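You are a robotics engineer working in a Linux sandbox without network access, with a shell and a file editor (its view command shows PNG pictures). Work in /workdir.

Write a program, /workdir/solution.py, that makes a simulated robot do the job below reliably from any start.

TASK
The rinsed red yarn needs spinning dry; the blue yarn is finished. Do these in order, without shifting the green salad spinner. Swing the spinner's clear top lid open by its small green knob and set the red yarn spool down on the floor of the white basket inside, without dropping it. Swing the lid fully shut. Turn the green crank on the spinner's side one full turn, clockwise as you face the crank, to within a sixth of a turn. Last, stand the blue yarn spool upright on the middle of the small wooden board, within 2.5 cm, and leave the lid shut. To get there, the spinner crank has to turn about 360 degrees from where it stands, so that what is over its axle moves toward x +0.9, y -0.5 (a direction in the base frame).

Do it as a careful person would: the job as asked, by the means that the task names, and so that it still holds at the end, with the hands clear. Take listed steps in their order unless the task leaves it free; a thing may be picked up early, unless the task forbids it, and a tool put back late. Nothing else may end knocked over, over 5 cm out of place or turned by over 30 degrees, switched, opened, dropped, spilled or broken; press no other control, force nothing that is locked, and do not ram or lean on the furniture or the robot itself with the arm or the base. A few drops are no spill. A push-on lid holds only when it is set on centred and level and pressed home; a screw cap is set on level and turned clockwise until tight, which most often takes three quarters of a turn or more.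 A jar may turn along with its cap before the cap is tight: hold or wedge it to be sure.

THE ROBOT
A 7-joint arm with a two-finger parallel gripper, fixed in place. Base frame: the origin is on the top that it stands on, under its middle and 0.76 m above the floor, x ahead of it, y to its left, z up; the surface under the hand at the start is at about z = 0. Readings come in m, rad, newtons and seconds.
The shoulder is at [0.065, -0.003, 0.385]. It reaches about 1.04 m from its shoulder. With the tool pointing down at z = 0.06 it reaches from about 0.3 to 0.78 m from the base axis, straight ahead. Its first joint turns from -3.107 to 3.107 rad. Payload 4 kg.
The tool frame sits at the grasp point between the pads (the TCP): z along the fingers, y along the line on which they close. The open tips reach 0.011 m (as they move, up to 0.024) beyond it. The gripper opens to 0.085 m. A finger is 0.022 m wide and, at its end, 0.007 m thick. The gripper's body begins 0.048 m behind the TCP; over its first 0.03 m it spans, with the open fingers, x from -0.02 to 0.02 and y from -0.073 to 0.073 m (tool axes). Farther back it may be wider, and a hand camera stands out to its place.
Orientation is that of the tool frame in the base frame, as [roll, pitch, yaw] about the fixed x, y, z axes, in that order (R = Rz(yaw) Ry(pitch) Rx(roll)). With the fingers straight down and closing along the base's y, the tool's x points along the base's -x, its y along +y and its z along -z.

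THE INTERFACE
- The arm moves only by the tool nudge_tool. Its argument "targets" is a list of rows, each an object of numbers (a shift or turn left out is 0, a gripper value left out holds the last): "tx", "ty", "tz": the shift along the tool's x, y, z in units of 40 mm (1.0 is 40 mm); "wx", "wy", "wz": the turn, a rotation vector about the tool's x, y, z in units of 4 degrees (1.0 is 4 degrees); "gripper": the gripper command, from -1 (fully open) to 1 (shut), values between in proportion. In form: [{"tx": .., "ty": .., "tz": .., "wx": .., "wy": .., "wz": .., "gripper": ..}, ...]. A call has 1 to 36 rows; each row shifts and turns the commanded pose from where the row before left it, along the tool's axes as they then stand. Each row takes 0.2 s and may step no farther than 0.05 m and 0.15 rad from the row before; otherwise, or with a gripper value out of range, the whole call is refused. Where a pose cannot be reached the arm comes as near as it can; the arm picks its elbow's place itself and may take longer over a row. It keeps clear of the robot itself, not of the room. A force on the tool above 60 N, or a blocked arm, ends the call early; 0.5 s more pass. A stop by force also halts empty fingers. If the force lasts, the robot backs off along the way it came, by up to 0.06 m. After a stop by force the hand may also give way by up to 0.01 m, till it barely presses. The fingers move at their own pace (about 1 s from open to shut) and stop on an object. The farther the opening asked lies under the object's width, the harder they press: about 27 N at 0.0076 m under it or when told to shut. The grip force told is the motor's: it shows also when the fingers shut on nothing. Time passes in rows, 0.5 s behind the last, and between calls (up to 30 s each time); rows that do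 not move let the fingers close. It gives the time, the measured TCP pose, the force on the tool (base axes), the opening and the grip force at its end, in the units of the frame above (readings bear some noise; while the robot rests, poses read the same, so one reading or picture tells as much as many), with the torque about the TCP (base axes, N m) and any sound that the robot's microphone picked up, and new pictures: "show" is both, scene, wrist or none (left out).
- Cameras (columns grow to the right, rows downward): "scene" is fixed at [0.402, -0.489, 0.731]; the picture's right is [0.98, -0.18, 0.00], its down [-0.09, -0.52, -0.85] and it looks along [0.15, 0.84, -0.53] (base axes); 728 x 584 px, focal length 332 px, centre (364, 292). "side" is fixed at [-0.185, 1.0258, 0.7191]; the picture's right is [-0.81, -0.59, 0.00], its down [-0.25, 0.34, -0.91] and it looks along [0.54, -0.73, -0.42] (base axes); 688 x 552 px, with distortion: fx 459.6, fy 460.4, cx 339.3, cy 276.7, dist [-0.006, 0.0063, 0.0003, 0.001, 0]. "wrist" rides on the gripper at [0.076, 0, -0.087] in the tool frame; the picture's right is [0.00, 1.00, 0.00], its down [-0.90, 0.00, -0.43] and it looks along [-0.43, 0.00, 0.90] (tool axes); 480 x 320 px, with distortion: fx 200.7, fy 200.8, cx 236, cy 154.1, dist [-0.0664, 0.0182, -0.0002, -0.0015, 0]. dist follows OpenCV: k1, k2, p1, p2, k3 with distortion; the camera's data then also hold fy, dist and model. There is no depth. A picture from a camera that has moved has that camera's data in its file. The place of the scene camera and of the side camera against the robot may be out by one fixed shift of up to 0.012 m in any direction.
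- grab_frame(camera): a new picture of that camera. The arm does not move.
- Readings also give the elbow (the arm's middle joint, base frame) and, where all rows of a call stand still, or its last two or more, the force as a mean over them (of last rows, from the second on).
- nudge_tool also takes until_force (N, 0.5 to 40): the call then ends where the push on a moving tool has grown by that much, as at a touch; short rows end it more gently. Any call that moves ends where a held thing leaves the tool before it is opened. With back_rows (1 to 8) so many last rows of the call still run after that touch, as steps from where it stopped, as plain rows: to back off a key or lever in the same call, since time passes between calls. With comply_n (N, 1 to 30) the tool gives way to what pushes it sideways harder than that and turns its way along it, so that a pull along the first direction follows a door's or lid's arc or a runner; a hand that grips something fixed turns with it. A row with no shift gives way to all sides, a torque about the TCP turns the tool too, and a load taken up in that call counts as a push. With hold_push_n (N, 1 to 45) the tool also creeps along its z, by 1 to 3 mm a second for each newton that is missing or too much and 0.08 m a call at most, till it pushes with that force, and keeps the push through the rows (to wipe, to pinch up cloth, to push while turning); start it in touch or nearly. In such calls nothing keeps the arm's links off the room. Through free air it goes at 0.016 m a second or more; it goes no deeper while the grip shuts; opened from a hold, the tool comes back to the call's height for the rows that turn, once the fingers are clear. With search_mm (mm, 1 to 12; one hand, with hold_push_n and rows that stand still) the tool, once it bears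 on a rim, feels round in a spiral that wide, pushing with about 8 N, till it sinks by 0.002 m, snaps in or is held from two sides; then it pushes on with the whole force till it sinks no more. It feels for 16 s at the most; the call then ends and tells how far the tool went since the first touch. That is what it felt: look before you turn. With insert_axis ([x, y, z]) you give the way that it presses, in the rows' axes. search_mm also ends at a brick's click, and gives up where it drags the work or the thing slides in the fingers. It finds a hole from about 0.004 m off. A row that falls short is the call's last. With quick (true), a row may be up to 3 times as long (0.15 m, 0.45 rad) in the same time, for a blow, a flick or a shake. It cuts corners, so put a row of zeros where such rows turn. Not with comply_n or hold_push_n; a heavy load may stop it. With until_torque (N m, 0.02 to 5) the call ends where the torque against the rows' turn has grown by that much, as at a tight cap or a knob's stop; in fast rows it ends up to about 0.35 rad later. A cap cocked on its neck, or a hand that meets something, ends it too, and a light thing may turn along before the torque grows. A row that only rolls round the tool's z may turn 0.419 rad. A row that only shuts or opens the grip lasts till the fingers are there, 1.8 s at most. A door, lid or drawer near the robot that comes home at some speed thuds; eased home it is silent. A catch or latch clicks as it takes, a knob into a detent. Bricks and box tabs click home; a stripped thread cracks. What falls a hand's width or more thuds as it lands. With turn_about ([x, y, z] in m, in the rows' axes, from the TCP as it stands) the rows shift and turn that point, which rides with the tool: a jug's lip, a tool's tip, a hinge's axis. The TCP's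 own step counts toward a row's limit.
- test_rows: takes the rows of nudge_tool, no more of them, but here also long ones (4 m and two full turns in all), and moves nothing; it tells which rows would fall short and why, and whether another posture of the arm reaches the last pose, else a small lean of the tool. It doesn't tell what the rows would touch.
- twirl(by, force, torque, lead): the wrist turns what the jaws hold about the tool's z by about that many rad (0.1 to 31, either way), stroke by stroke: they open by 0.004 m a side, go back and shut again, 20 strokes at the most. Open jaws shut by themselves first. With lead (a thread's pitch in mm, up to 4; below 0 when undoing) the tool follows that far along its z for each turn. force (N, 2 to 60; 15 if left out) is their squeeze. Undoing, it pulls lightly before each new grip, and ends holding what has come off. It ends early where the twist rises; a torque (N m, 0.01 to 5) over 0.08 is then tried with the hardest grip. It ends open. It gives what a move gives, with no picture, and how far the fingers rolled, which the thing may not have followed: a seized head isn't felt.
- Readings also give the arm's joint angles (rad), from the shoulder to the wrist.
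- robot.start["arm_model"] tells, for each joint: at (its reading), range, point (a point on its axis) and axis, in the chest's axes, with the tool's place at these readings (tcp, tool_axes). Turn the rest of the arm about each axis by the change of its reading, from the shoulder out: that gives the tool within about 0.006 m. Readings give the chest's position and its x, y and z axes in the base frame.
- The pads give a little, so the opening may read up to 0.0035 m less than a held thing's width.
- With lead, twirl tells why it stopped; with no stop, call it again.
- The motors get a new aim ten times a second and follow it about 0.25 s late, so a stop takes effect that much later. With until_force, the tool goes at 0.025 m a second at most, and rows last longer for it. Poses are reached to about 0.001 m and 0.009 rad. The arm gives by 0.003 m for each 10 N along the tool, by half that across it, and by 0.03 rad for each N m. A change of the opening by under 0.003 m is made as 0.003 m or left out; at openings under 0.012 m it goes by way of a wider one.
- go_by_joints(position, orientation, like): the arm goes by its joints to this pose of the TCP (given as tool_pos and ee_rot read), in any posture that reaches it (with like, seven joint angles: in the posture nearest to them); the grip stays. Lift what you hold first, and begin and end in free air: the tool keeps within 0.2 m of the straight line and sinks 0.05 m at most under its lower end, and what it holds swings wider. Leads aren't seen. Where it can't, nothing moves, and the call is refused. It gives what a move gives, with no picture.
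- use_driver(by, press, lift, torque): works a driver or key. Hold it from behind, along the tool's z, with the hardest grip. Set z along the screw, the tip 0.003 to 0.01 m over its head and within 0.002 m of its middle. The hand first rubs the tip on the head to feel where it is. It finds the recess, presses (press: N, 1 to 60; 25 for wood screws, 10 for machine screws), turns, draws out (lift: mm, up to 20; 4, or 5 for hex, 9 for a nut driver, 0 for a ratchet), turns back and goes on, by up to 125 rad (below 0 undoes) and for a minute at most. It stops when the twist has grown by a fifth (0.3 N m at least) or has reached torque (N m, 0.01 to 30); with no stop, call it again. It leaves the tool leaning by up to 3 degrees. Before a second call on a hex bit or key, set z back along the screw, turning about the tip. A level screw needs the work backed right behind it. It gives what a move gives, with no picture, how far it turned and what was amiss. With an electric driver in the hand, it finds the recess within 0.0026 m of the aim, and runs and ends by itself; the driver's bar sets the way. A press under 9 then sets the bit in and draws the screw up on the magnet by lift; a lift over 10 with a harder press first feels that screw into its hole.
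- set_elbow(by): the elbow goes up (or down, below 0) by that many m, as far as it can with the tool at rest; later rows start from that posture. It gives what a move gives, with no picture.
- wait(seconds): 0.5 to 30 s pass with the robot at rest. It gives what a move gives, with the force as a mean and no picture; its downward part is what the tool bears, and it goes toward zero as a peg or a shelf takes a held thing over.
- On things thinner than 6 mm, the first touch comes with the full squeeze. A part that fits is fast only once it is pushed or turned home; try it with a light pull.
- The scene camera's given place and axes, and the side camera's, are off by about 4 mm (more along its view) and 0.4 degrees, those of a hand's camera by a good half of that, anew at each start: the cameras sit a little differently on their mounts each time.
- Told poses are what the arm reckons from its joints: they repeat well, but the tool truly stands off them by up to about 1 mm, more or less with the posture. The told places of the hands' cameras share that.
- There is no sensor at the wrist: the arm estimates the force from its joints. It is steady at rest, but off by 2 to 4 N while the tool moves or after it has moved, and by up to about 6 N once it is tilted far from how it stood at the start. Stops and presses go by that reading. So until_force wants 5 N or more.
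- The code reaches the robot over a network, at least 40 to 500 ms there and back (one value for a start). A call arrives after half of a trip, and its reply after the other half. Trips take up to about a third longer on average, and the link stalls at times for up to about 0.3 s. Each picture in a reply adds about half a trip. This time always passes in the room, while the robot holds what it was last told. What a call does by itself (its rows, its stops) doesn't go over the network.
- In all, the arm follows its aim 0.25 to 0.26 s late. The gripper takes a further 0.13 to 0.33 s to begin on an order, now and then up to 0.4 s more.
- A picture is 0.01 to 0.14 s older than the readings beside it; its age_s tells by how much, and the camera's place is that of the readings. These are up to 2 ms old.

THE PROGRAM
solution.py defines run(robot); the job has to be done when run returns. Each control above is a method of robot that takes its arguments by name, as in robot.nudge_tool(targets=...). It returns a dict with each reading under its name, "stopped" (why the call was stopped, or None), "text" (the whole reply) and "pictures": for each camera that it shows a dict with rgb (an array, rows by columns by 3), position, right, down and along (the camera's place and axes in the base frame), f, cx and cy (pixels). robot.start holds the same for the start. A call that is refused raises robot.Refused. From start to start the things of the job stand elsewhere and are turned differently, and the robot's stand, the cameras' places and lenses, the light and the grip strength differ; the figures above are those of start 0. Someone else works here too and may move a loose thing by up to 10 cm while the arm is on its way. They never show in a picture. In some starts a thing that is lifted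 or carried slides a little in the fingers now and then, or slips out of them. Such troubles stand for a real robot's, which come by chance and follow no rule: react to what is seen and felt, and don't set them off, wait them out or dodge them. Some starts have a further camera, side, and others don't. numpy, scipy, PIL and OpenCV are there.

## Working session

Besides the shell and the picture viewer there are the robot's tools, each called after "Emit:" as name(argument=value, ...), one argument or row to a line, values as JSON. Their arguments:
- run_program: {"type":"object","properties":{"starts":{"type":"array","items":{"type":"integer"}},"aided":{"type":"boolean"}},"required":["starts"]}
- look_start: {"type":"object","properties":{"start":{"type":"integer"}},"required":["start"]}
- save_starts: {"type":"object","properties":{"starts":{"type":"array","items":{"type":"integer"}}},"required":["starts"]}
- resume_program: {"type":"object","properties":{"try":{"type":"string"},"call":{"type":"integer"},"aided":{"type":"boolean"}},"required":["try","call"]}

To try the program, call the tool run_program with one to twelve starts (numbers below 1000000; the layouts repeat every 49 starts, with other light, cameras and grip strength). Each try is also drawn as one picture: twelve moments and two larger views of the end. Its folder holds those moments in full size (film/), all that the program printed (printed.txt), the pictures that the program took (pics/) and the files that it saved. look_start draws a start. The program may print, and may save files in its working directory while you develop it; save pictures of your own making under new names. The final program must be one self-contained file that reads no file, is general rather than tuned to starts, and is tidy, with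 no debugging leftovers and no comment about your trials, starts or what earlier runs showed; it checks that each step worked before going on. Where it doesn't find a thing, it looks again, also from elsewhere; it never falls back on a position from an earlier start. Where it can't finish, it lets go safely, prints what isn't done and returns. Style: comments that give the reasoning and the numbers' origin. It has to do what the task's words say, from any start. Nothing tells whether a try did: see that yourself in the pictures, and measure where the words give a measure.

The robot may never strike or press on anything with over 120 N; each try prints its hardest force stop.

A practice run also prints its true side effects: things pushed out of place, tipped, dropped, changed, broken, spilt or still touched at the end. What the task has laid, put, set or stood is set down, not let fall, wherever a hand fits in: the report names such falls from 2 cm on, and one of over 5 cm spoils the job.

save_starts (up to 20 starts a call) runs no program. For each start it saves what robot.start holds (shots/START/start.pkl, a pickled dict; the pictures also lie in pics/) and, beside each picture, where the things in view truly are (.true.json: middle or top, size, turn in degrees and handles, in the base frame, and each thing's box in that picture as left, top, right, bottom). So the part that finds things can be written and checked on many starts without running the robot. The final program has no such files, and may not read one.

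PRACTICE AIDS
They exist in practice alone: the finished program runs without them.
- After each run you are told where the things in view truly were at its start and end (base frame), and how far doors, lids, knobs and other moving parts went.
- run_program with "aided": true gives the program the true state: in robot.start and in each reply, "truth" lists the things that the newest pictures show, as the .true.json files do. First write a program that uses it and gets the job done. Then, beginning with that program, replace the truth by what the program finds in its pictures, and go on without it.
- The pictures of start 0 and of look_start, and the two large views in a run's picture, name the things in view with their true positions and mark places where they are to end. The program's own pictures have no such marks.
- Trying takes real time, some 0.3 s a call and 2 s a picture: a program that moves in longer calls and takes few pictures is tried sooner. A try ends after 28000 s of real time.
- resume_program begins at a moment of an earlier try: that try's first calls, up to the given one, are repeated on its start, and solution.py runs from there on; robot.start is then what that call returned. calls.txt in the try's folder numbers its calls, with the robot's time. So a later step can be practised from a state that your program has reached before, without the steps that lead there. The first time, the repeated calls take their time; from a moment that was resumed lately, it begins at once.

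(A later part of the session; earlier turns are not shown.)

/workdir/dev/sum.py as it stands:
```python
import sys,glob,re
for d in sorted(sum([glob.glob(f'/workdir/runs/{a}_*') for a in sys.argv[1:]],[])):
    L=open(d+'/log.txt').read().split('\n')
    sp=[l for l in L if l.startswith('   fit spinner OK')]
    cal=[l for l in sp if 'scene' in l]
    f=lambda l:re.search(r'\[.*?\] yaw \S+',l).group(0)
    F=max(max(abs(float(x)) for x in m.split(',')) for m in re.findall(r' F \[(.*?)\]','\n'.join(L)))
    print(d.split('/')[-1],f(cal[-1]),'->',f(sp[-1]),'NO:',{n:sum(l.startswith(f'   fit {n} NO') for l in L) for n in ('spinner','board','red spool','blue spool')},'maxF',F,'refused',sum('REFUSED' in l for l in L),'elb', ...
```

Emit:
run_program(
  starts=[34,266341,267352,464539,503635,319417,865860,328848,291725,316158,615369,479780],
)

```text
start 34: the program ran to its end; ended at 444 s after 221 calls; force stops 0; side effects: none; picture: runs/021_start34/film.png
truly, at the start (base frame, m): spinner lid middle [0.458, 0.031, 0.246], turned to -0.0 degrees (shut 0.0, open 95.0); yarn spool middle [0.695, 0.13, 0.045], turned -17.0 degrees; spinner crank middle [0.624, 0.085, 0.045], turned to -0.0 degrees (shut 0.0, open 360.0); yarn spool middle [0.749, -0.169, 0.045], turned 163.0 degrees; breakfast board middle [0.715, 0.28, 0.006], turned 178.0 degrees
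truly, at the end (base frame, m): spinner lid middle [0.458, 0.03, 0.246], turned to -0.0 degrees (shut 0.0, open 95.0); yarn spool middle [0.446, 0.085, 0.149], turned 77.0 degrees; spinner basket top [0.457, 0.033, 0.119], turned 13.0 degrees; spinner crank middle [0.624, 0.084, 0.045], turned to 359.4 degrees (shut 0.0, open 360.0); yarn spool middle [0.717, 0.284, 0.057], turned -176.0 degrees; breakfast board middle [0.715, 0.28, 0.006], turned 178.0 degrees; spinner basket middle [0.457, 0.033, 0.146], turned to 2156.5 degrees (shut 0.0, open 360.0); salad spinner middle [0.459, 0.036, 0.125], turned 17.0 degrees
truly, parts that move: spinner lid turns from 0 (shut) to 95 (open) degrees: -0 at the start, -0 to 91.4 on the way, -0 at the end; spinner crank turns from 0 (shut) to 360 (open) degrees: -0 at the start, -0 to 359.4 on the way, 359.4 at the end; spinner basket turns from 0 (shut) to 360 (open) degrees: -0 at the start, -0 to -0 on the way, -0 at the end; spinner basket turns from 0 (shut) to 360 (open) degrees: -0 at the start, -0 to 1805.6 on the way, 1805.6 at the end; spinner basket turns from 0 (shut) to 360 (open) degrees: 0 at the start, 0 to 0.2 on the way, 0.2 at the end; spinner basket turns from 0 (shut) to 360 (open) degrees: 0.2 at the start, 0.2 to 0.2 on the way, 0.2 at the end; spinner basket turns from 0 (shut) to 360 (open) degrees: 0.2 at the start, 0.2 to 0.2 on the way, 0.2 at the end; spinner basket turns from 0 (shut) to 360 (open) degrees: 351.7 at the start, 351.1 to 2156.6 on the way, 2156.5 at the end
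Trying to set the red spool into the basket: the red spool has slipped out of the fingers.
Trying to set the red spool into the basket: the arm has no room to carry the red spool.
Trying to stand the blue spool on the board: the blue spool has slipped out of the fingers.
All done.

start 266341: the program ran to its end; ended at 400 s after 194 calls; force stops 0; side effects: none; picture: runs/021_start266341/film.png
truly, at the start (base frame, m): spinner lid middle [0.657, 0.297, 0.246], turned to -0.0 degrees (shut 0.0, open 95.0); yarn spool middle [0.769, 0.051, 0.045], turned 132.0 degrees; spinner basket top [0.657, 0.294, 0.119], turned -177.0 degrees; spinner crank middle [0.483, 0.285, 0.045], turned to -0.0 degrees (shut 0.0, open 360.0); yarn spool middle [0.386, -0.02, 0.045], turned -26.0 degrees; breakfast board middle [0.719, -0.273, 0.006], turned 157.0 degrees
truly, at the end (base frame, m): spinner lid middle [0.661, 0.297, 0.246], turned to -0.0 degrees (shut 0.0, open 95.0); yarn spool middle [0.663, 0.293, 0.164], turned 33.0 degrees; spinner basket top [0.661, 0.294, 0.119], turned 161.0 degrees; spinner crank middle [0.487, 0.282, 0.045], turned to 356.4 degrees (shut 0.0, open 360.0); yarn spool middle [0.718, -0.273, 0.057], turned -151.0 degrees; breakfast board middle [0.719, -0.273, 0.006], turned 157.0 degrees
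truly, parts that move: spinner lid turns from 0 (shut) to 95 (open) degrees: -0 at the start, -0 to 91.8 on the way, -0 at the end; spinner crank turns from 0 (shut) to 360 (open) degrees: -0 at the start, -0.2 to 356.4 on the way, 356.4 at the end; spinner basket turns from 0 (shut) to 360 (open) degrees: -0 at the start, -0 to 364.6 on the way, 364.6 at the end; spinner basket turns from 0 (shut) to 360 (open) degrees: -0 at the start, -0.6 to 2138.3 on the way, 2138.3 at the end; spinner basket turns from 0 (shut) to 360 (open) degrees: -0.5 at the start, -1.4 to -0.5 on the way, -1.4 at the end; spinner basket turns from 0 (shut) to 360 (open) degrees: 715.2 at the start, 714.5 to 1431.7 on the way, 1431.7 at the end; spinner basket turns from 0 (shut) to 360 (open) degrees: 2138.3 at the start, 2138.3 to 2138.3 on the way, 2138.3 at the end
All done.

start 267352: the program ran to its end; ended at 342 s after 184 calls; force stops 0; side effects: none; picture: runs/021_start267352/film.png
truly, at the start (base frame, m): spinner lid middle [0.594, 0.347, 0.546], turned to -0.0 degrees (shut 0.0, open 95.0); yarn spool middle [0.833, 0.031, 0.345], turned -8.0 degrees; spinner basket top [0.596, 0.345, 0.419], turned -123.0 degrees; spinner crank middle [0.501, 0.199, 0.345], turned to -0.0 degrees (shut 0.0, open 360.0); yarn spool middle [0.573, -0.071, 0.345], turned 51.0 degrees; breakfast board middle [0.806, -0.17, 0.306], turned -34.0 degrees
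truly, at the end (base frame, m): spinner lid middle [0.593, 0.346, 0.546], turned to -0.0 degrees (shut 0.0, open 95.0); yarn spool middle [0.608, 0.354, 0.464], turned 6.0 degrees; spinner basket top [0.596, 0.345, 0.419], turned -121.0 degrees; spinner crank middle [0.501, 0.198, 0.345], turned to 360.3 degrees (shut 0.0, open 360.0); yarn spool middle [0.808, -0.17, 0.357], turned 92.0 degrees; breakfast board middle [0.806, -0.17, 0.306], turned -34.0 degrees
truly, parts that move: spinner lid turns from 0 (shut) to 95 (open) degrees: -0 at the start, -0 to 92.3 on the way, -0 at the end; spinner crank turns from 0 (shut) to 360 (open) degrees: -0 at the start, -1 to 360.4 on the way, 360.3 at the end; spinner basket turns from 0 (shut) to 360 (open) degrees: -0 at the start, -0 to 2161.9 on the way, 2161.9 at the end; spinner basket turns from 0 (shut) to 360 (open) degrees: 0 at the start, -5.7 to 0 on the way, -5.7 at the end; spinner basket turns from 0 (shut) to 360 (open) degrees: 355.3 at the start, 355.3 to 356.4 on the way, 356.4 at the end; spinner basket turns from 0 (shut) to 360 (open) degrees: 356.4 at the start, 350.8 to 2162.6 on the way, 2161.9 at the end; spinner basket turns from 0 (shut) to 360 (open) degrees: 710.8 at the start, 710 to 710.8 on the way, 710 at the end; spinner basket turns from 0 (shut) to 360 (open) degrees: 1076.9 at the start, 1076.9 to 1079.6 on the way, 1079.6 at the end
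All done.

start 464539: the program ran to its end; ended at 361 s after 185 calls; force stops 0; side effects: none; picture: runs/021_start464539/film.png
truly, at the start (base frame, m): spinner lid middle [0.482, 0.013, 0.246], turned to -0.0 degrees (shut 0.0, open 95.0); yarn spool middle [0.44, 0.43, 0.045], turned 129.0 degrees; spinner basket top [0.482, 0.016, 0.119], turned -11.0 degrees; spinner crank middle [0.653, -0.018, 0.045], turned to -0.0 degrees (shut 0.0, open 360.0); yarn spool middle [0.731, 0.191, 0.045], turned 14.0 degrees; breakfast board middle [0.558, 0.513, 0.006], turned -134.0 degrees
truly, at the end (base frame, m): spinner lid middle [0.481, 0.011, 0.246], turned to -0.0 degrees (shut 0.0, open 95.0); yarn spool middle [0.481, 0.012, 0.164], turned 73.0 degrees; spinner basket top [0.481, 0.014, 0.119], turned -6.0 degrees; spinner crank middle [0.651, -0.024, 0.045], turned to 361.0 degrees (shut 0.0, open 360.0); yarn spool middle [0.559, 0.515, 0.057], turned -1.0 degrees; breakfast board middle [0.558, 0.513, 0.006], turned -134.0 degrees
truly, parts that move: spinner lid turns from 0 (shut) to 95 (open) degrees: -0 at the start, -0 to 92.3 on the way, -0 at the end; spinner crank turns from 0 (shut) to 360 (open) degrees: -0 at the start, -0 to 361 on the way, 361 at the end; spinner basket turns from 0 (shut) to 360 (open) degrees: -0 at the start, -0 to 358.4 on the way, 358.4 at the end; spinner basket turns from 0 (shut) to 360 (open) degrees: 0 at the start, 0 to 0.6 on the way, 0.6 at the end; spinner basket turns from 0 (shut) to 360 (open) degrees: 0 at the start, 0 to 2165.7 on the way, 2165.7 at the end; spinner basket turns from 0 (shut) to 360 (open) degrees: 706.9 at the start, 706.9 to 1069.9 on the way, 1069.9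 at the end; spinner basket turns from 0 (shut) to 360 (open) degrees: 1801.9 at the start, 1801.9 to 1802.7 on the way, 1802.7 at the end; spinner basket turns from 0 (shut) to 360 (open) degrees: 2165.7 at the start, 2165.7 to 2165.7 on the way, 2165.7 at the end
All done.

start 503635: the program ran to its end; ended at 410 s after 183 calls; force stops 0; side effects: none; picture: runs/021_start503635/film.png
truly, at the start (base frame, m): spinner lid middle [0.672, 0.175, 0.246], turned to -0.0 degrees (shut 0.0, open 95.0); yarn spool middle [0.612, -0.083, 0.045], turned 161.0 degrees; spinner basket top [0.67, 0.173, 0.119], turned 131.0 degrees; spinner crank middle [0.555, 0.304, 0.045], turned to -0.0 degrees (shut 0.0, open 360.0); yarn spool middle [0.392, 0.066, 0.045], turned 48.0 degrees; breakfast board middle [0.363, -0.407, 0.006], turned -43.0 degrees
truly, at the end (base frame, m): spinner lid middle [0.673, 0.176, 0.246], turned to -0.0 degrees (shut 0.0, open 95.0); yarn spool middle [0.672, 0.177, 0.164], turned 17.0 degrees; spinner basket top [0.671, 0.174, 0.119], turned 120.0 degrees; spinner crank middle [0.556, 0.305, 0.045], turned to 358.2 degrees (shut 0.0, open 360.0); yarn spool middle [0.362, -0.409, 0.057], turned 15.0 degrees; breakfast board middle [0.363, -0.407, 0.006], turned -43.0 degrees
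truly, parts that move: spinner lid turns from 0 (shut) to 95 (open) degrees: -0 at the start, -0 to 92.3 on the way, -0 at the end; spinner crank turns from 0 (shut) to 360 (open) degrees: -0 at the start, -0.6 to 358.2 on the way, 358.2 at the end; spinner basket turns from 0 (shut) to 360 (open) degrees: -0 at the start, -1 to 2149.4 on the way, 2149.4 at the end; spinner basket turns from 0 (shut) to 360 (open) degrees: -0 at the start, -0 to -0 on the way, 0 at the end; spinner basket turns from 0 (shut) to 360 (open) degrees: -0 at the start, -1 to -0 on the way, -1 at the end; spinner basket turns from 0 (shut) to 360 (open) degrees: -1 at the start, -3.7 to -1 on the way, -3.7 at the end; spinner basket turns from 0 (shut) to 360 (open) degrees: 311.3 at the start, 311.3 to 311.3 on the way, 311.3 at the end; spinner basket turns from 0 (shut) to 360 (open) degrees: 318.6 at the start, 315.5 to 1771.7 on the way, 1771.7 at the end
All done.

start 319417: the program ran to its end; ended at 371 s after 186 calls; force stops 0; side effects: none; picture: runs/021_start319417/film.png
truly, at the start (base frame, m): spinner lid middle [0.396, 0.166, 0.246], turned to -0.0 degrees (shut 0.0, open 95.0); yarn spool middle [0.697, 0.13, 0.045], turned -60.0 degrees; spinner basket top [0.394, 0.165, 0.119], turned 123.0 degrees; spinner crank middle [0.299, 0.311, 0.045], turned to -0.0 degrees (shut 0.0, open 360.0); yarn spool middle [0.507, -0.114, 0.045], turned -170.0 degrees; breakfast board middle [0.846, -0.079, 0.006], turned -43.0 degrees
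truly, at the end (base frame, m): spinner lid middle [0.395, 0.166, 0.246], turned to -0.0 degrees (shut 0.0, open 95.0); yarn spool middle [0.395, 0.175, 0.164], turned -31.0 degrees; spinner basket top [0.393, 0.165, 0.119], turned 83.0 degrees; spinner crank middle [0.294, 0.309, 0.045], turned to 353.5 degrees (shut 0.0, open 360.0); yarn spool middle [0.849, -0.076, 0.057], turned 82.0 degrees; breakfast board middle [0.846, -0.079, 0.006], turned -43.0 degrees
truly, parts that move: spinner lid turns from 0 (shut) to 95 (open) degrees: -0 at the start, -0 to 91.7 on the way, -0 at the end; spinner crank turns from 0 (shut) to 360 (open) degrees: -0 at the start, -1.1 to 353.5 on the way, 353.5 at the end; spinner basket turns from 0 (shut) to 360 (open) degrees: -0 at the start, -0 to -0 on the way, -0 at the end; spinner basket turns from 0 (shut) to 360 (open) degrees: -0 at the start, -0 to 1407.2 on the way, 1407.2 at the end; spinner basket turns from 0 (shut) to 360 (open) degrees: -0 at the start, -0 to -0 on the way, -0 at the end; spinner basket turns from 0 (shut) to 360 (open) degrees: -0 at the start, -0 to -0 on the way, -0 at the end; spinner basket turns from 0 (shut) to 360 (open) degrees: -6.9 at the start, -6.9 to 326.7 on the way, 326.6 at the end; spinner basket turns from 0 (shut) to 360 (open) degrees: 325.8 at the start, 325.8 to 686.9 on the way, 686.9 at the end
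All done.

start 865860: the program ran to its end; ended at 432 s after 188 calls; force stops 0; side effects: none; picture: runs/021_start865860/film.png
truly, at the start (base frame, m): spinner lid middle [0.413, 0.122, 0.246], turned to -0.0 degrees (shut 0.0, open 95.0); yarn spool middle [0.494, 0.447, 0.045], turned -14.0 degrees; spinner basket top [0.412, 0.124, 0.119], turned 37.0 degrees; spinner crank middle [0.551, 0.23, 0.045], turned to -0.0 degrees (shut 0.0, open 360.0); yarn spool middle [0.762, 0.348, 0.045], turned 63.0 degrees; breakfast board middle [0.508, 0.631, 0.006], turned -47.0 degrees; spinner basket middle [0.412, 0.124, 0.146], turned to -0.0 degrees (shut 0.0, open 360.0)
truly, at the end (base frame, m): spinner lid middle [0.413, 0.12, 0.246], turned to -0.0 degrees (shut 0.0, open 95.0); yarn spool middle [0.409, 0.124, 0.164], turned 116.0 degrees; spinner basket top [0.411, 0.123, 0.119], turned 48.0 degrees; spinner crank middle [0.552, 0.226, 0.045], turned to 361.8 degrees (shut 0.0, open 360.0); yarn spool middle [0.506, 0.633, 0.057], turned 96.0 degrees; breakfast board middle [0.508, 0.631, 0.006], turned -47.0 degrees
truly, parts that move: spinner lid turns from 0 (shut) to 95 (open) degrees: -0 at the start, -0 to 91.8 on the way, -0 at the end; spinner crank turns from 0 (shut) to 360 (open) degrees: -0 at the start, -0 to 361.8 on the way, 361.8 at the end; spinner basket turns from 0 (shut) to 360 (open) degrees: -0 at the start, -0 to 354.8 on the way, 354.8 at the end; spinner basket turns from 0 (shut) to 360 (open) degrees: -0 at the start, -0 to 1434.3 on the way, 1434.3 at the end; spinner basket turns from 0 (shut) to 360 (open) degrees: -0 at the start, -0 to 0.1 on the way, 0.1 at the end; spinner basket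 turns from 0 (shut) to 360 (open) degrees: 0.1 at the start, 0.1 to 0.1 on the way, 0.1 at the end; spinner basket turns from 0 (shut) to 360 (open) degrees: 0.1 at the start, 0.1 to 0.1 on the way, 0.1 at the end; spinner basket turns from 0 (shut) to 360 (open) degrees: 1434.3 at the start, 1434.1 to 2170.7 on the way, 2170.7 at the end
All done.

start 328848: the program ran to its end; ended at 441 s after 191 calls; force stops 0; side effects: none; picture: runs/021_start328848/film.png
truly, at the start (base frame, m): spinner lid middle [0.437, 0.186, 0.246], turned to -0.0 degrees (shut 0.0, open 95.0); yarn spool middle [0.792, 0.129, 0.045], turned -168.0 degrees; spinner basket top [0.438, 0.188, 0.119], turned -38.0 degrees; spinner crank middle [0.575, 0.08, 0.045], turned to -0.0 degrees (shut 0.0, open 360.0); yarn spool middle [0.594, -0.195, 0.045], turned 173.0 degrees; breakfast board middle [0.824, -0.1, 0.006], turned 6.0 degrees
truly, at the end (base frame, m): spinner lid middle [0.437, 0.186, 0.246], turned to -0.0 degrees (shut 0.0, open 95.0); yarn spool middle [0.437, 0.188, 0.164], turned -76.0 degrees; spinner crank middle [0.574, 0.079, 0.045], turned to 358.5 degrees (shut 0.0, open 360.0); yarn spool middle [0.827, -0.1, 0.057], turned 105.0 degrees; breakfast board middle [0.824, -0.1, 0.006], turned 6.0 degrees
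truly, parts that move: spinner lid turns from 0 (shut) to 95 (open) degrees: -0 at the start, -0 to 91.6 on the way, -0 at the end; spinner crank turns from 0 (shut) to 360 (open) degrees: -0 at the start, -0 to 358.6 on the way, 358.5 at the end; spinner basket turns from 0 (shut) to 360 (open) degrees: -0 at the start, -0 to 2151.9 on the way, 2151 at the end; spinner basket turns from 0 (shut) to 360 (open) degrees: -0 at the start, -0 to -0 on the way, -0 at the end; spinner basket turns from 0 (shut) to 360 (open) degrees: -0 at the start, -0 to 2151 on the way, 2151 at the end; spinner basket turns from 0 (shut) to 360 (open) degrees: 0 at the start, 0 to 1.2 on the way, 1.2 at the end; spinner basket turns from 0 (shut) to 360 (open) degrees: 358.2 at the start, 357.4 to 359.2 on the way, 359.2 at the end; spinner basket turns from 0 (shut) to 360 (open) degrees: 708.2 at the start, 704.5 to 709 on the way, 704.5 at the end
All done.

start 291725: the program ran to its end; ended at 353 s after 193 calls; force stops 0; side effects: none; picture: runs/021_start291725/film.png
truly, at the start (base frame, m): spinner lid middle [0.52, 0.06, 0.246], turned to -0.0 degrees (shut 0.0, open 95.0); yarn spool middle [0.412, 0.307, 0.045], turned -135.0 degrees; spinner basket top [0.522, 0.062, 0.119], turned -43.0 degrees; spinner crank middle [0.649, -0.057, 0.045], turned to -0.0 degrees (shut 0.0, open 360.0); yarn spool middle [0.699, 0.167, 0.045], turned 146.0 degrees; breakfast board middle [0.541, 0.61, 0.006], turned 8.0 degrees
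truly, at the end (base frame, m): spinner lid middle [0.522, 0.062, 0.246], turned to -0.0 degrees (shut 0.0, open 95.0); yarn spool middle [0.524, 0.064, 0.164], turned -107.0 degrees; spinner basket top [0.524, 0.064, 0.119], turned -48.0 degrees; spinner crank middle [0.652, -0.054, 0.045], turned to 359.2 degrees (shut 0.0, open 360.0); yarn spool middle [0.541, 0.611, 0.057], turned -94.0 degrees; breakfast board middle [0.541, 0.61, 0.006], turned 8.0 degrees
truly, parts that move: spinner lid turns from 0 (shut) to 95 (open) degrees: -0 at the start, -0 to 91.2 on the way, -0 at the end; spinner crank turns from 0 (shut) to 360 (open) degrees: -0 at the start, -0.1 to 359.2 on the way, 359.2 at the end; spinner basket turns from 0 (shut) to 360 (open) degrees: -0 at the start, -0 to -0 on the way, 0 at the end; spinner basket turns from 0 (shut) to 360 (open) degrees: -0 at the start, -0.3 to 2154.9 on the way, 2154.9 at the end; spinner basket turns from 0 (shut) to 360 (open) degrees: -0.1 at the start, -0.4 to -0.1 on the way, -0.3 at the end; spinner basket turns from 0 (shut) to 360 (open) degrees: -0.2 at the start, -0.2 to 0.2 on the way, 0.2 at the end; spinner basket turns from 0 (shut) to 360 (open) degrees: 344.7 at the start, 344.7 to 344.8 on the way, 344.8 at the end; spinner basket turns from 0 (shut) to 360 (open) degrees: 700.5 at the start, 698.3 to 700.5 on the way, 698.3 at the end
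All done.

start 316158: the program ran to its end; ended at 421 s after 218 calls; force stops 0; side effects: none; picture: runs/021_start316158/film.png
truly, at the start (base frame, m): spinner lid middle [0.61, -0.051, 0.246], turned to -0.0 degrees (shut 0.0, open 95.0); yarn spool middle [0.697, -0.315, 0.045], turned -85.0 degrees; spinner basket top [0.611, -0.048, 0.119], turned -24.0 degrees; spinner crank middle [0.771, -0.118, 0.045], turned to -0.0 degrees (shut 0.0, open 360.0); yarn spool middle [0.371, -0.372, 0.045], turned -53.0 degrees; breakfast board middle [0.591, -0.518, 0.006], turned -93.0 degrees
truly, at the end (base frame, m): spinner lid middle [0.609, -0.052, 0.246], turned to -0.0 degrees (shut 0.0, open 95.0); yarn spool middle [0.611, -0.049, 0.164], turned 46.0 degrees; spinner crank middle [0.769, -0.122, 0.045], turned to 358.5 degrees (shut 0.0, open 360.0); yarn spool middle [0.591, -0.517, 0.057], turned -165.0 degrees; breakfast board middle [0.591, -0.518, 0.006], turned -93.0 degrees
truly, parts that move: spinner lid turns from 0 (shut) to 95 (open) degrees: -0 at the start, -0 to 91.6 on the way, -0 at the end; spinner crank turns from 0 (shut) to 360 (open) degrees: -0 at the start, -0 to 358.5 on the way, 358.5 at the end; spinner basket turns from 0 (shut) to 360 (open) degrees: -0 at the start, -0 to 0.1 on the way, 0.1 at the end; spinner basket turns from 0 (shut) to 360 (open) degrees: -0 at the start, -0 to 2151.1 on the way, 2151.1 at the end; spinner basket turns from 0 (shut) to 360 (open) degrees: 0.1 at the start, 0 to 328.2 on the way, 327.2 at the end; spinner basket turns from 0 (shut) to 360 (open) degrees: 586.5 at the start, 585.9 to 586.5 on the way, 585.9 at the end; spinner basket turns from 0 (shut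) to 360 (open) degrees: 1327.8 at the start, 1327.4 to 1327.8 on the way, 1327.4 at the end; spinner basket turns from 0 (shut) to 360 (open) degrees: 1657.6 at the start, 1654.9 to 1657.6 on the way, 1654.9 at the end
All done.

start 615369: the program ran to its end; ended at 379 s after 190 calls; force stops 0; side effects: none; picture: runs/021_start615369/film.png
truly, at the start (base frame, m): spinner lid middle [0.409, 0.154, 0.246], turned to -0.0 degrees (shut 0.0, open 95.0); yarn spool middle [0.638, 0.253, 0.045], turned 126.0 degrees; spinner basket top [0.406, 0.154, 0.119], turned 95.0 degrees; spinner crank middle [0.391, 0.328, 0.045], turned to -0.0 degrees (shut 0.0, open 360.0); yarn spool middle [0.715, -0.126, 0.045], turned -18.0 degrees; breakfast board middle [0.8, 0.174, 0.006], turned 124.0 degrees; spinner basket middle [0.406, 0.154, 0.146], turned to -0.0 degrees (shut 0.0, open 360.0)
truly, at the end (base frame, m): spinner lid middle [0.412, 0.153, 0.246], turned to -0.0 degrees (shut 0.0, open 95.0); yarn spool middle [0.398, 0.168, 0.164], turned 180.0 degrees; spinner crank middle [0.397, 0.327, 0.045], turned to 360.1 degrees (shut 0.0, open 360.0); yarn spool middle [0.799, 0.178, 0.057], turned 0.0 degrees; breakfast board middle [0.8, 0.174, 0.006], turned 124.0 degrees; spinner basket middle [0.409, 0.153, 0.146], turned to 2160.7 degrees (shut 0.0, open 360.0); salad spinner middle [0.406, 0.156, 0.125], turned 94.0 degrees
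truly, parts that move: spinner lid turns from 0 (shut) to 95 (open) degrees: -0 at the start, -0 to 91.8 on the way, -0 at the end; spinner crank turns from 0 (shut) to 360 (open) degrees: -0 at the start, -0 to 360.1 on the way, 360.1 at the end; spinner basket turns from 0 (shut) to 360 (open) degrees: -0 at the start, -0 to -0 on the way, -0 at the end; spinner basket turns from 0 (shut) to 360 (open) degrees: -0 at the start, -0 to -0 on the way, -0 at the end; spinner basket turns from 0 (shut) to 360 (open) degrees: -0 at the start, -0 to 0.2 on the way, 0.2 at the end; spinner basket turns from 0 (shut) to 360 (open) degrees: 0.2 at the start, 0.2 to 2160.7 on the way, 2160.7 at the end; spinner basket turns from 0 (shut) to 360 (open) degrees: 0.2 at the start, 0.2 to 1.3 on the way, 1.3 at the end; spinner basket turns from 0 (shut) to 360 (open) degrees: 349.3 at the start, 349.3 to 349.3 on the way, 349.3 at the end
All done.

start 479780: the program ran to its end; ended at 354 s after 185 calls; force stops 0; side effects: none; picture: runs/021_start479780/film.png
truly, at the start (base frame, m): spinner lid middle [0.551, 0.083, 0.246], turned to -0.0 degrees (shut 0.0, open 95.0); yarn spool middle [0.866, 0.015, 0.045], turned 162.0 degrees; spinner basket top [0.549, 0.085, 0.119], turned 41.0 degrees; spinner crank middle [0.68, 0.2, 0.045], turned to -0.0 degrees (shut 0.0, open 360.0); yarn spool middle [0.617, -0.287, 0.045], turned 180.0 degrees; breakfast board middle [0.879, -0.172, 0.006], turned -55.0 degrees
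truly, at the end (base frame, m): spinner lid middle [0.55, 0.085, 0.246], turned to -0.0 degrees (shut 0.0, open 95.0); yarn spool middle [0.552, 0.095, 0.164], turned -151.0 degrees; spinner crank middle [0.675, 0.208, 0.045], turned to 350.0 degrees (shut 0.0, open 360.0); yarn spool middle [0.881, -0.171, 0.057], turned 122.0 degrees; breakfast board middle [0.879, -0.172, 0.006], turned -55.0 degrees; spinner basket middle [0.548, 0.087, 0.146], turned to 2100.1 degrees (shut 0.0, open 360.0); salad spinner middle [0.548, 0.091, 0.125], turned 41.0 degrees
truly, parts that move: spinner lid turns from 0 (shut) to 95 (open) degrees: -0 at the start, -0 to 92.4 on the way, -0 at the end; spinner crank turns from 0 (shut) to 360 (open) degrees: -0 at the start, -0.2 to 350 on the way, 350 at the end; spinner basket turns from 0 (shut) to 360 (open) degrees: -0 at the start, -0 to -0 on the way, 0 at the end; spinner basket turns from 0 (shut) to 360 (open) degrees: -0 at the start, -1.1 to 2100.1 on the way, 2100.1 at the end; spinner basket turns from 0 (shut) to 360 (open) degrees: 0 at the start, 0 to 0 on the way, 0 at the end; spinner basket turns from 0 (shut) to 360 (open) degrees: 1083.9 at the start, 1083.9 to 1084 on the way, 1084 at the end; spinner basket turns from 0 (shut) to 360 (open) degrees: 1445 at the start, 1445 to 2100.1 on the way, 2100.1 at the end
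All done.
```

```bash
cd /workdir && python dev/sum.py 021 2>&1 | head -80
```

```text
021_start266341 [ 0.6567  0.2938 -0.0014] yaw -176.8 -> [ 0.6605  0.294  -0.0014] yaw -177.1 NO: {'spinner': 0, 'board': 0, 'red spool': 0, 'blue spool': 0} maxF 6.2 refused 1 elb 0.012 lookouts 0 cpu 55.4
021_start267352 [0.5966 0.3439 0.2993] yaw -123.0 -> [0.5966 0.3434 0.2993] yaw -123.0 NO: {'spinner': 0, 'board': 0, 'red spool': 0, 'blue spool': 0} maxF 6.3 refused 1 elb 0.010 lookouts 0 cpu 61.4
021_start291725 [ 0.5221  0.0601 -0.0006] yaw -43.0 -> [ 0.524   0.0622 -0.0006] yaw -43.1 NO: {'spinner': 0, 'board': 0, 'red spool': 0, 'blue spool': 0} maxF 9.0 refused 2 elb 0.007 lookouts 0 cpu 56.9
021_start316158 [ 0.6107 -0.0492 -0.0005] yaw -23.7 -> [ 0.6099 -0.0504 -0.0005] yaw -25.0 NO: {'spinner': 0, 'board': 0, 'red spool': 3, 'blue spool': 0} maxF 7.2 refused 0 elb 0.008 lookouts 0 cpu 67.1
021_start319417 [ 0.3939  0.1641 -0.0009] yaw 122.8 -> [ 0.3927  0.164  -0.0009] yaw 122.4 NO: {'spinner': 0, 'board': 0, 'red spool': 0, 'blue spool': 0} maxF 7.9 refused 0 elb 0.013 lookouts 0 cpu 56.8
021_start328848 [ 0.4389  0.1875 -0.0003] yaw -38.3 -> [ 0.4391  0.1879 -0.0003] yaw -39.2 NO: {'spinner': 0, 'board': 0, 'red spool': 0, 'blue spool': 0} maxF 9.5 refused 0 elb 0.009 lookouts 0 cpu 55.7
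021_start34 [ 0.4561  0.0321 -0.0003] yaw 16.8 -> [ 0.4562  0.0313 -0.0003] yaw 16.3 NO: {'spinner': 0, 'board': 1, 'red spool': 1, 'blue spool': 5} maxF 5.6 refused 0 elb 0.006 lookouts 0 cpu 95.6
021_start464539 [ 0.4825  0.0154 -0.0004] yaw -11.1 -> [ 0.4812  0.0138 -0.0004] yaw -12.3 NO: {'spinner': 0, 'board': 0, 'red spool': 0, 'blue spool': 0} maxF 6.7 refused 0 elb 0.048 lookouts 0 cpu 57.3
021_start479780 [ 0.5475  0.0851 -0.0002] yaw 41.2 -> [ 0.5469  0.0876 -0.0002] yaw 40.8 NO: {'spinner': 0, 'board': 0, 'red spool': 0, 'blue spool': 0} maxF 8.7 refused 0 elb 0.007 lookouts 0 cpu 56.9
021_start503635 [ 0.6686  0.1746 -0.0004] yaw 131.2 -> [ 0.6699  0.1752 -0.0004] yaw 130.8 NO: {'spinner': 0, 'board': 0, 'red spool': 0, 'blue spool': 0} maxF 10.4 refused 1 elb 0.014 lookouts 0 cpu 55.7
021_start615369 [ 0.4065  0.1523 -0.0005] yaw 94.9 -> [ 0.4092  0.1514 -0.0005] yaw 94.0 NO: {'spinner': 0, 'board': 0, 'red spool': 0, 'blue spool': 0} maxF 11.9 refused 0 elb 0.008 lookouts 0 cpu 56.2
021_start865860 [ 0.4132  0.1244 -0.0007] yaw 37.1 -> [ 0.4128  0.1226 -0.0007] yaw 36.8 NO: {'spinner': 0, 'board': 0, 'red spool': 0, 'blue spool': 0} maxF 9.7 refused 0 elb 0.010 lookouts 0 cpu 56.9
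```

View /workdir/runs/021_start34/film.png

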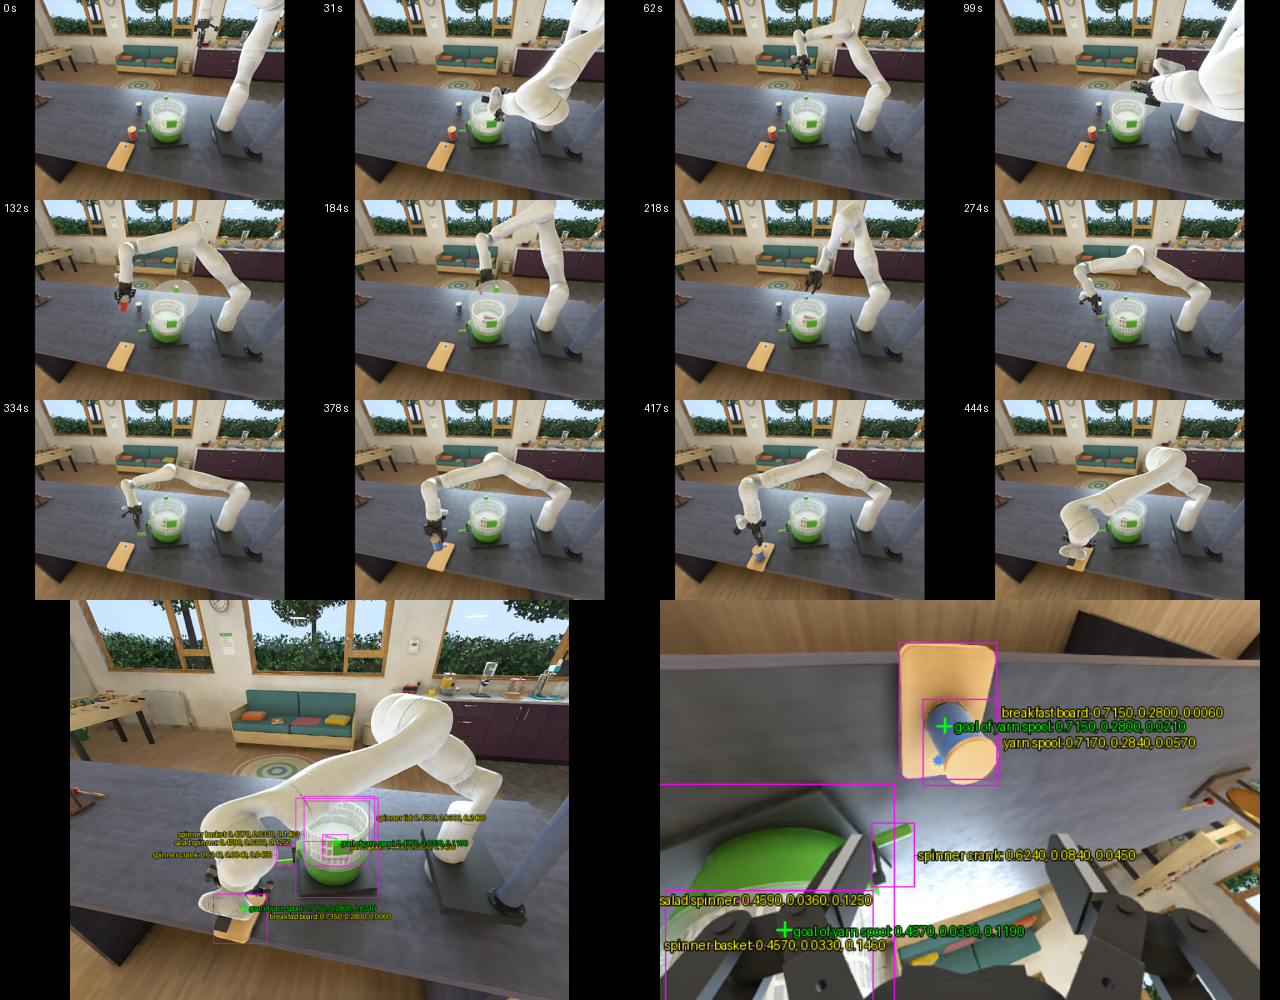

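```bash
cd /workdir && grep -n "NO\|INJECT" runs/021_start316158/log.txt | cut -c1-260 | head -20; echo; grep -n "NO\|INJECT" runs/021_start34/log.txt | cut -c1-260 | head -30; cat dev/spy.py
```

```text
78:   fit red spool NO 3 [ 0.613  -0.0466  0.1635] yaw -82.2 tilt 0 d 2.5  to 49/98 fo 0/12 ya 4/18 
79:   fit red spool NO 3 [0.7364 0.0665 0.0295] yaw 137.8 tilt 90 d 0.0  to 0/0 fo 0/0 ya 0/0 
80:   fit red spool NO 3 [0.736  0.0659 0.0295] yaw -42.3 tilt 90 d 0.0  to 0/0 fo 0/0 ya 0/0 

4:   fit board NO 3 [0.8965 0.4504 0.0072] yaw -69.9 tilt 0 d 6.3  bo 12/138 
69:INJECT drop red
78:   fit red spool NO 3 [0.4382 0.0292 0.1637] yaw 159.4 tilt 0 d 26.5  to 10/50 fo 0/10 ya 2/24 
195:INJECT drop blue
203:   fit blue spool NO 3 [0.7142 0.2783 0.0567] yaw 86.1 tilt 0 d 11.6  to 27/77 fo 0/0 ya 19/83 
204:   fit blue spool NO 3 [0.713  0.2727 0.0417] yaw 47.5 tilt 90 d 9.9  to 16/33 fo 3/22 ya 15/120 
205:   fit blue spool NO 3 [0.7211 0.2675 0.0417] yaw -77.7 tilt 90 d 11.5  to 13/41 fo 0/17 ya 20/96 
211:   fit blue spool NO 3 [0.7055 0.2823 0.0567] yaw 86.1 tilt 0 d 17.8  to 17/56 fo 0/0 ya 2/58 
212:   fit blue spool NO 3 [0.712  0.2848 0.0417] yaw 49.4 tilt 90 d 12.8  to 13/31 fo 0/9 ya 11/90 


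import pickle, time
np.set_printoptions(precision=4,suppress=True,linewidth=200)
LOG=[None]
def log(*a): print(*a,file=LOG[0],flush=True)
class Spy:
    def __init__(s,robot):
        s.r=robot; s.start=robot.start; s.Refused=robot.Refused; s.n=0; s.arm=Arm(robot.start); s.shots=[]; s.tag='start'; LOG[0]=open('log.txt','w')
        s.note(robot.start,'start',{})
    def note(s,d,name,k):
        if 'tool_pos' not in d: d={**s.last,**d,'text':''}
        s.last={a:b for a,b in d.items() if a!='pictures'}
        q=np.array(d['joint angles']); want=None
        if 'like' in k: want=np.array(k['like'])
        if 'targets' in k and len(k['targets'])>1 and not d['stopped']:
            T=s.T; P=[]
            for r in k['targets']: T=T@twist(np.array([r.get(a,0) for a in Hand.ROW_KEYS])*Hand.ROW_UNITS); P.append(T)
            want=s.arm.follow(s.q,np.array(P))[-1]
        el=lambda q:place(s.arm.moves(q)[2],s.arm.points[3:4])[0]
        e=0 if want is None else norm(el(want)-el(q)); s.q=q; s.T=tool_pose(d)
        extra=[l for l in d['text'].split('\n') if l and l.split(':')[0] not in ('t','tool_pos','ee_rot','ft_force','wrist_torque','opening','finger_force','joint angles','elbow','chest position','chest axes','mean force') and not l.startswith('joints allow')]
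        fr=sys._getframe(); st=[]
        while fr:
            if type(fr.f_locals.get('self')).__name__=='Job': st.append(fr.f_code.co_name)
            fr=fr.f_back
        s.tag='/'.join(x for x in st[::-1] if '<' not in x)
        if name!='grab_frame': log(s.n,s.tag,name[:5],len(k.get('targets',[])),'t',d['t'],d['tool_pos'],'F',d['ft_force'],'op',d['opening'],d['finger_force'],'q',d['joint angles'],'elb %.3f'%e,d['stopped'] or '',extra or '')
        if d.get('pictures'): s.shots.append((s.n,s.tag,{**d,'pictures':{c:{a:b for a,b in p.items() if a!='rgb'} for c,p in d['pictures'].items()}}))
    def __getattr__(s,name):
        f=getattr(s.r,name)
        def call(**k):
            try: d=f(**k)
            except s.Refused as e: log('REFUSED',name,e); raise
            s.n+=1; s.note(d,name,k); return d
        return call
import sys
_fit=Eyes.fit
def fit(self,name,views,guess,spread,cameras=False):
    r=_fit(self,name,views,guess,spread,cameras); b=between(guess[0],r.pose)
    log('   fit',name,'OK' if confirmed(r) else 'NO',len(views),origin(r.pose),'yaw %.1f tilt %.0f'%(np.arctan2(r.pose[1,0],r.pose[0,0])/DEG,np.arccos(min(1,abs(r.pose[2,2])))/DEG),'d %.1f'%(1000*norm(b[:3])),
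        'lid %.1f crank %.1f'%(r.lid/DEG,r.crank/DEG) if name=='spinner' else '',' '.join('%s %d/%d'%(k[:2],r.met[k],r.due[k]) for k in r.met if k!='wall'),{k:(v*np.r_[[1000]*3,[1/DEG]*3]).round(1) for k,v in r.errors.items()} if cameras else '')
    return r
Eyes.fit=fit
_run=run
def run(robot):
    robot=Spy(robot); t0=time.process_time()
    try: _run(robot)
    finally:
        pickle.dump(robot.shots,open('shots.pkl','wb')); log('cpu',time.process_time()-t0)
```

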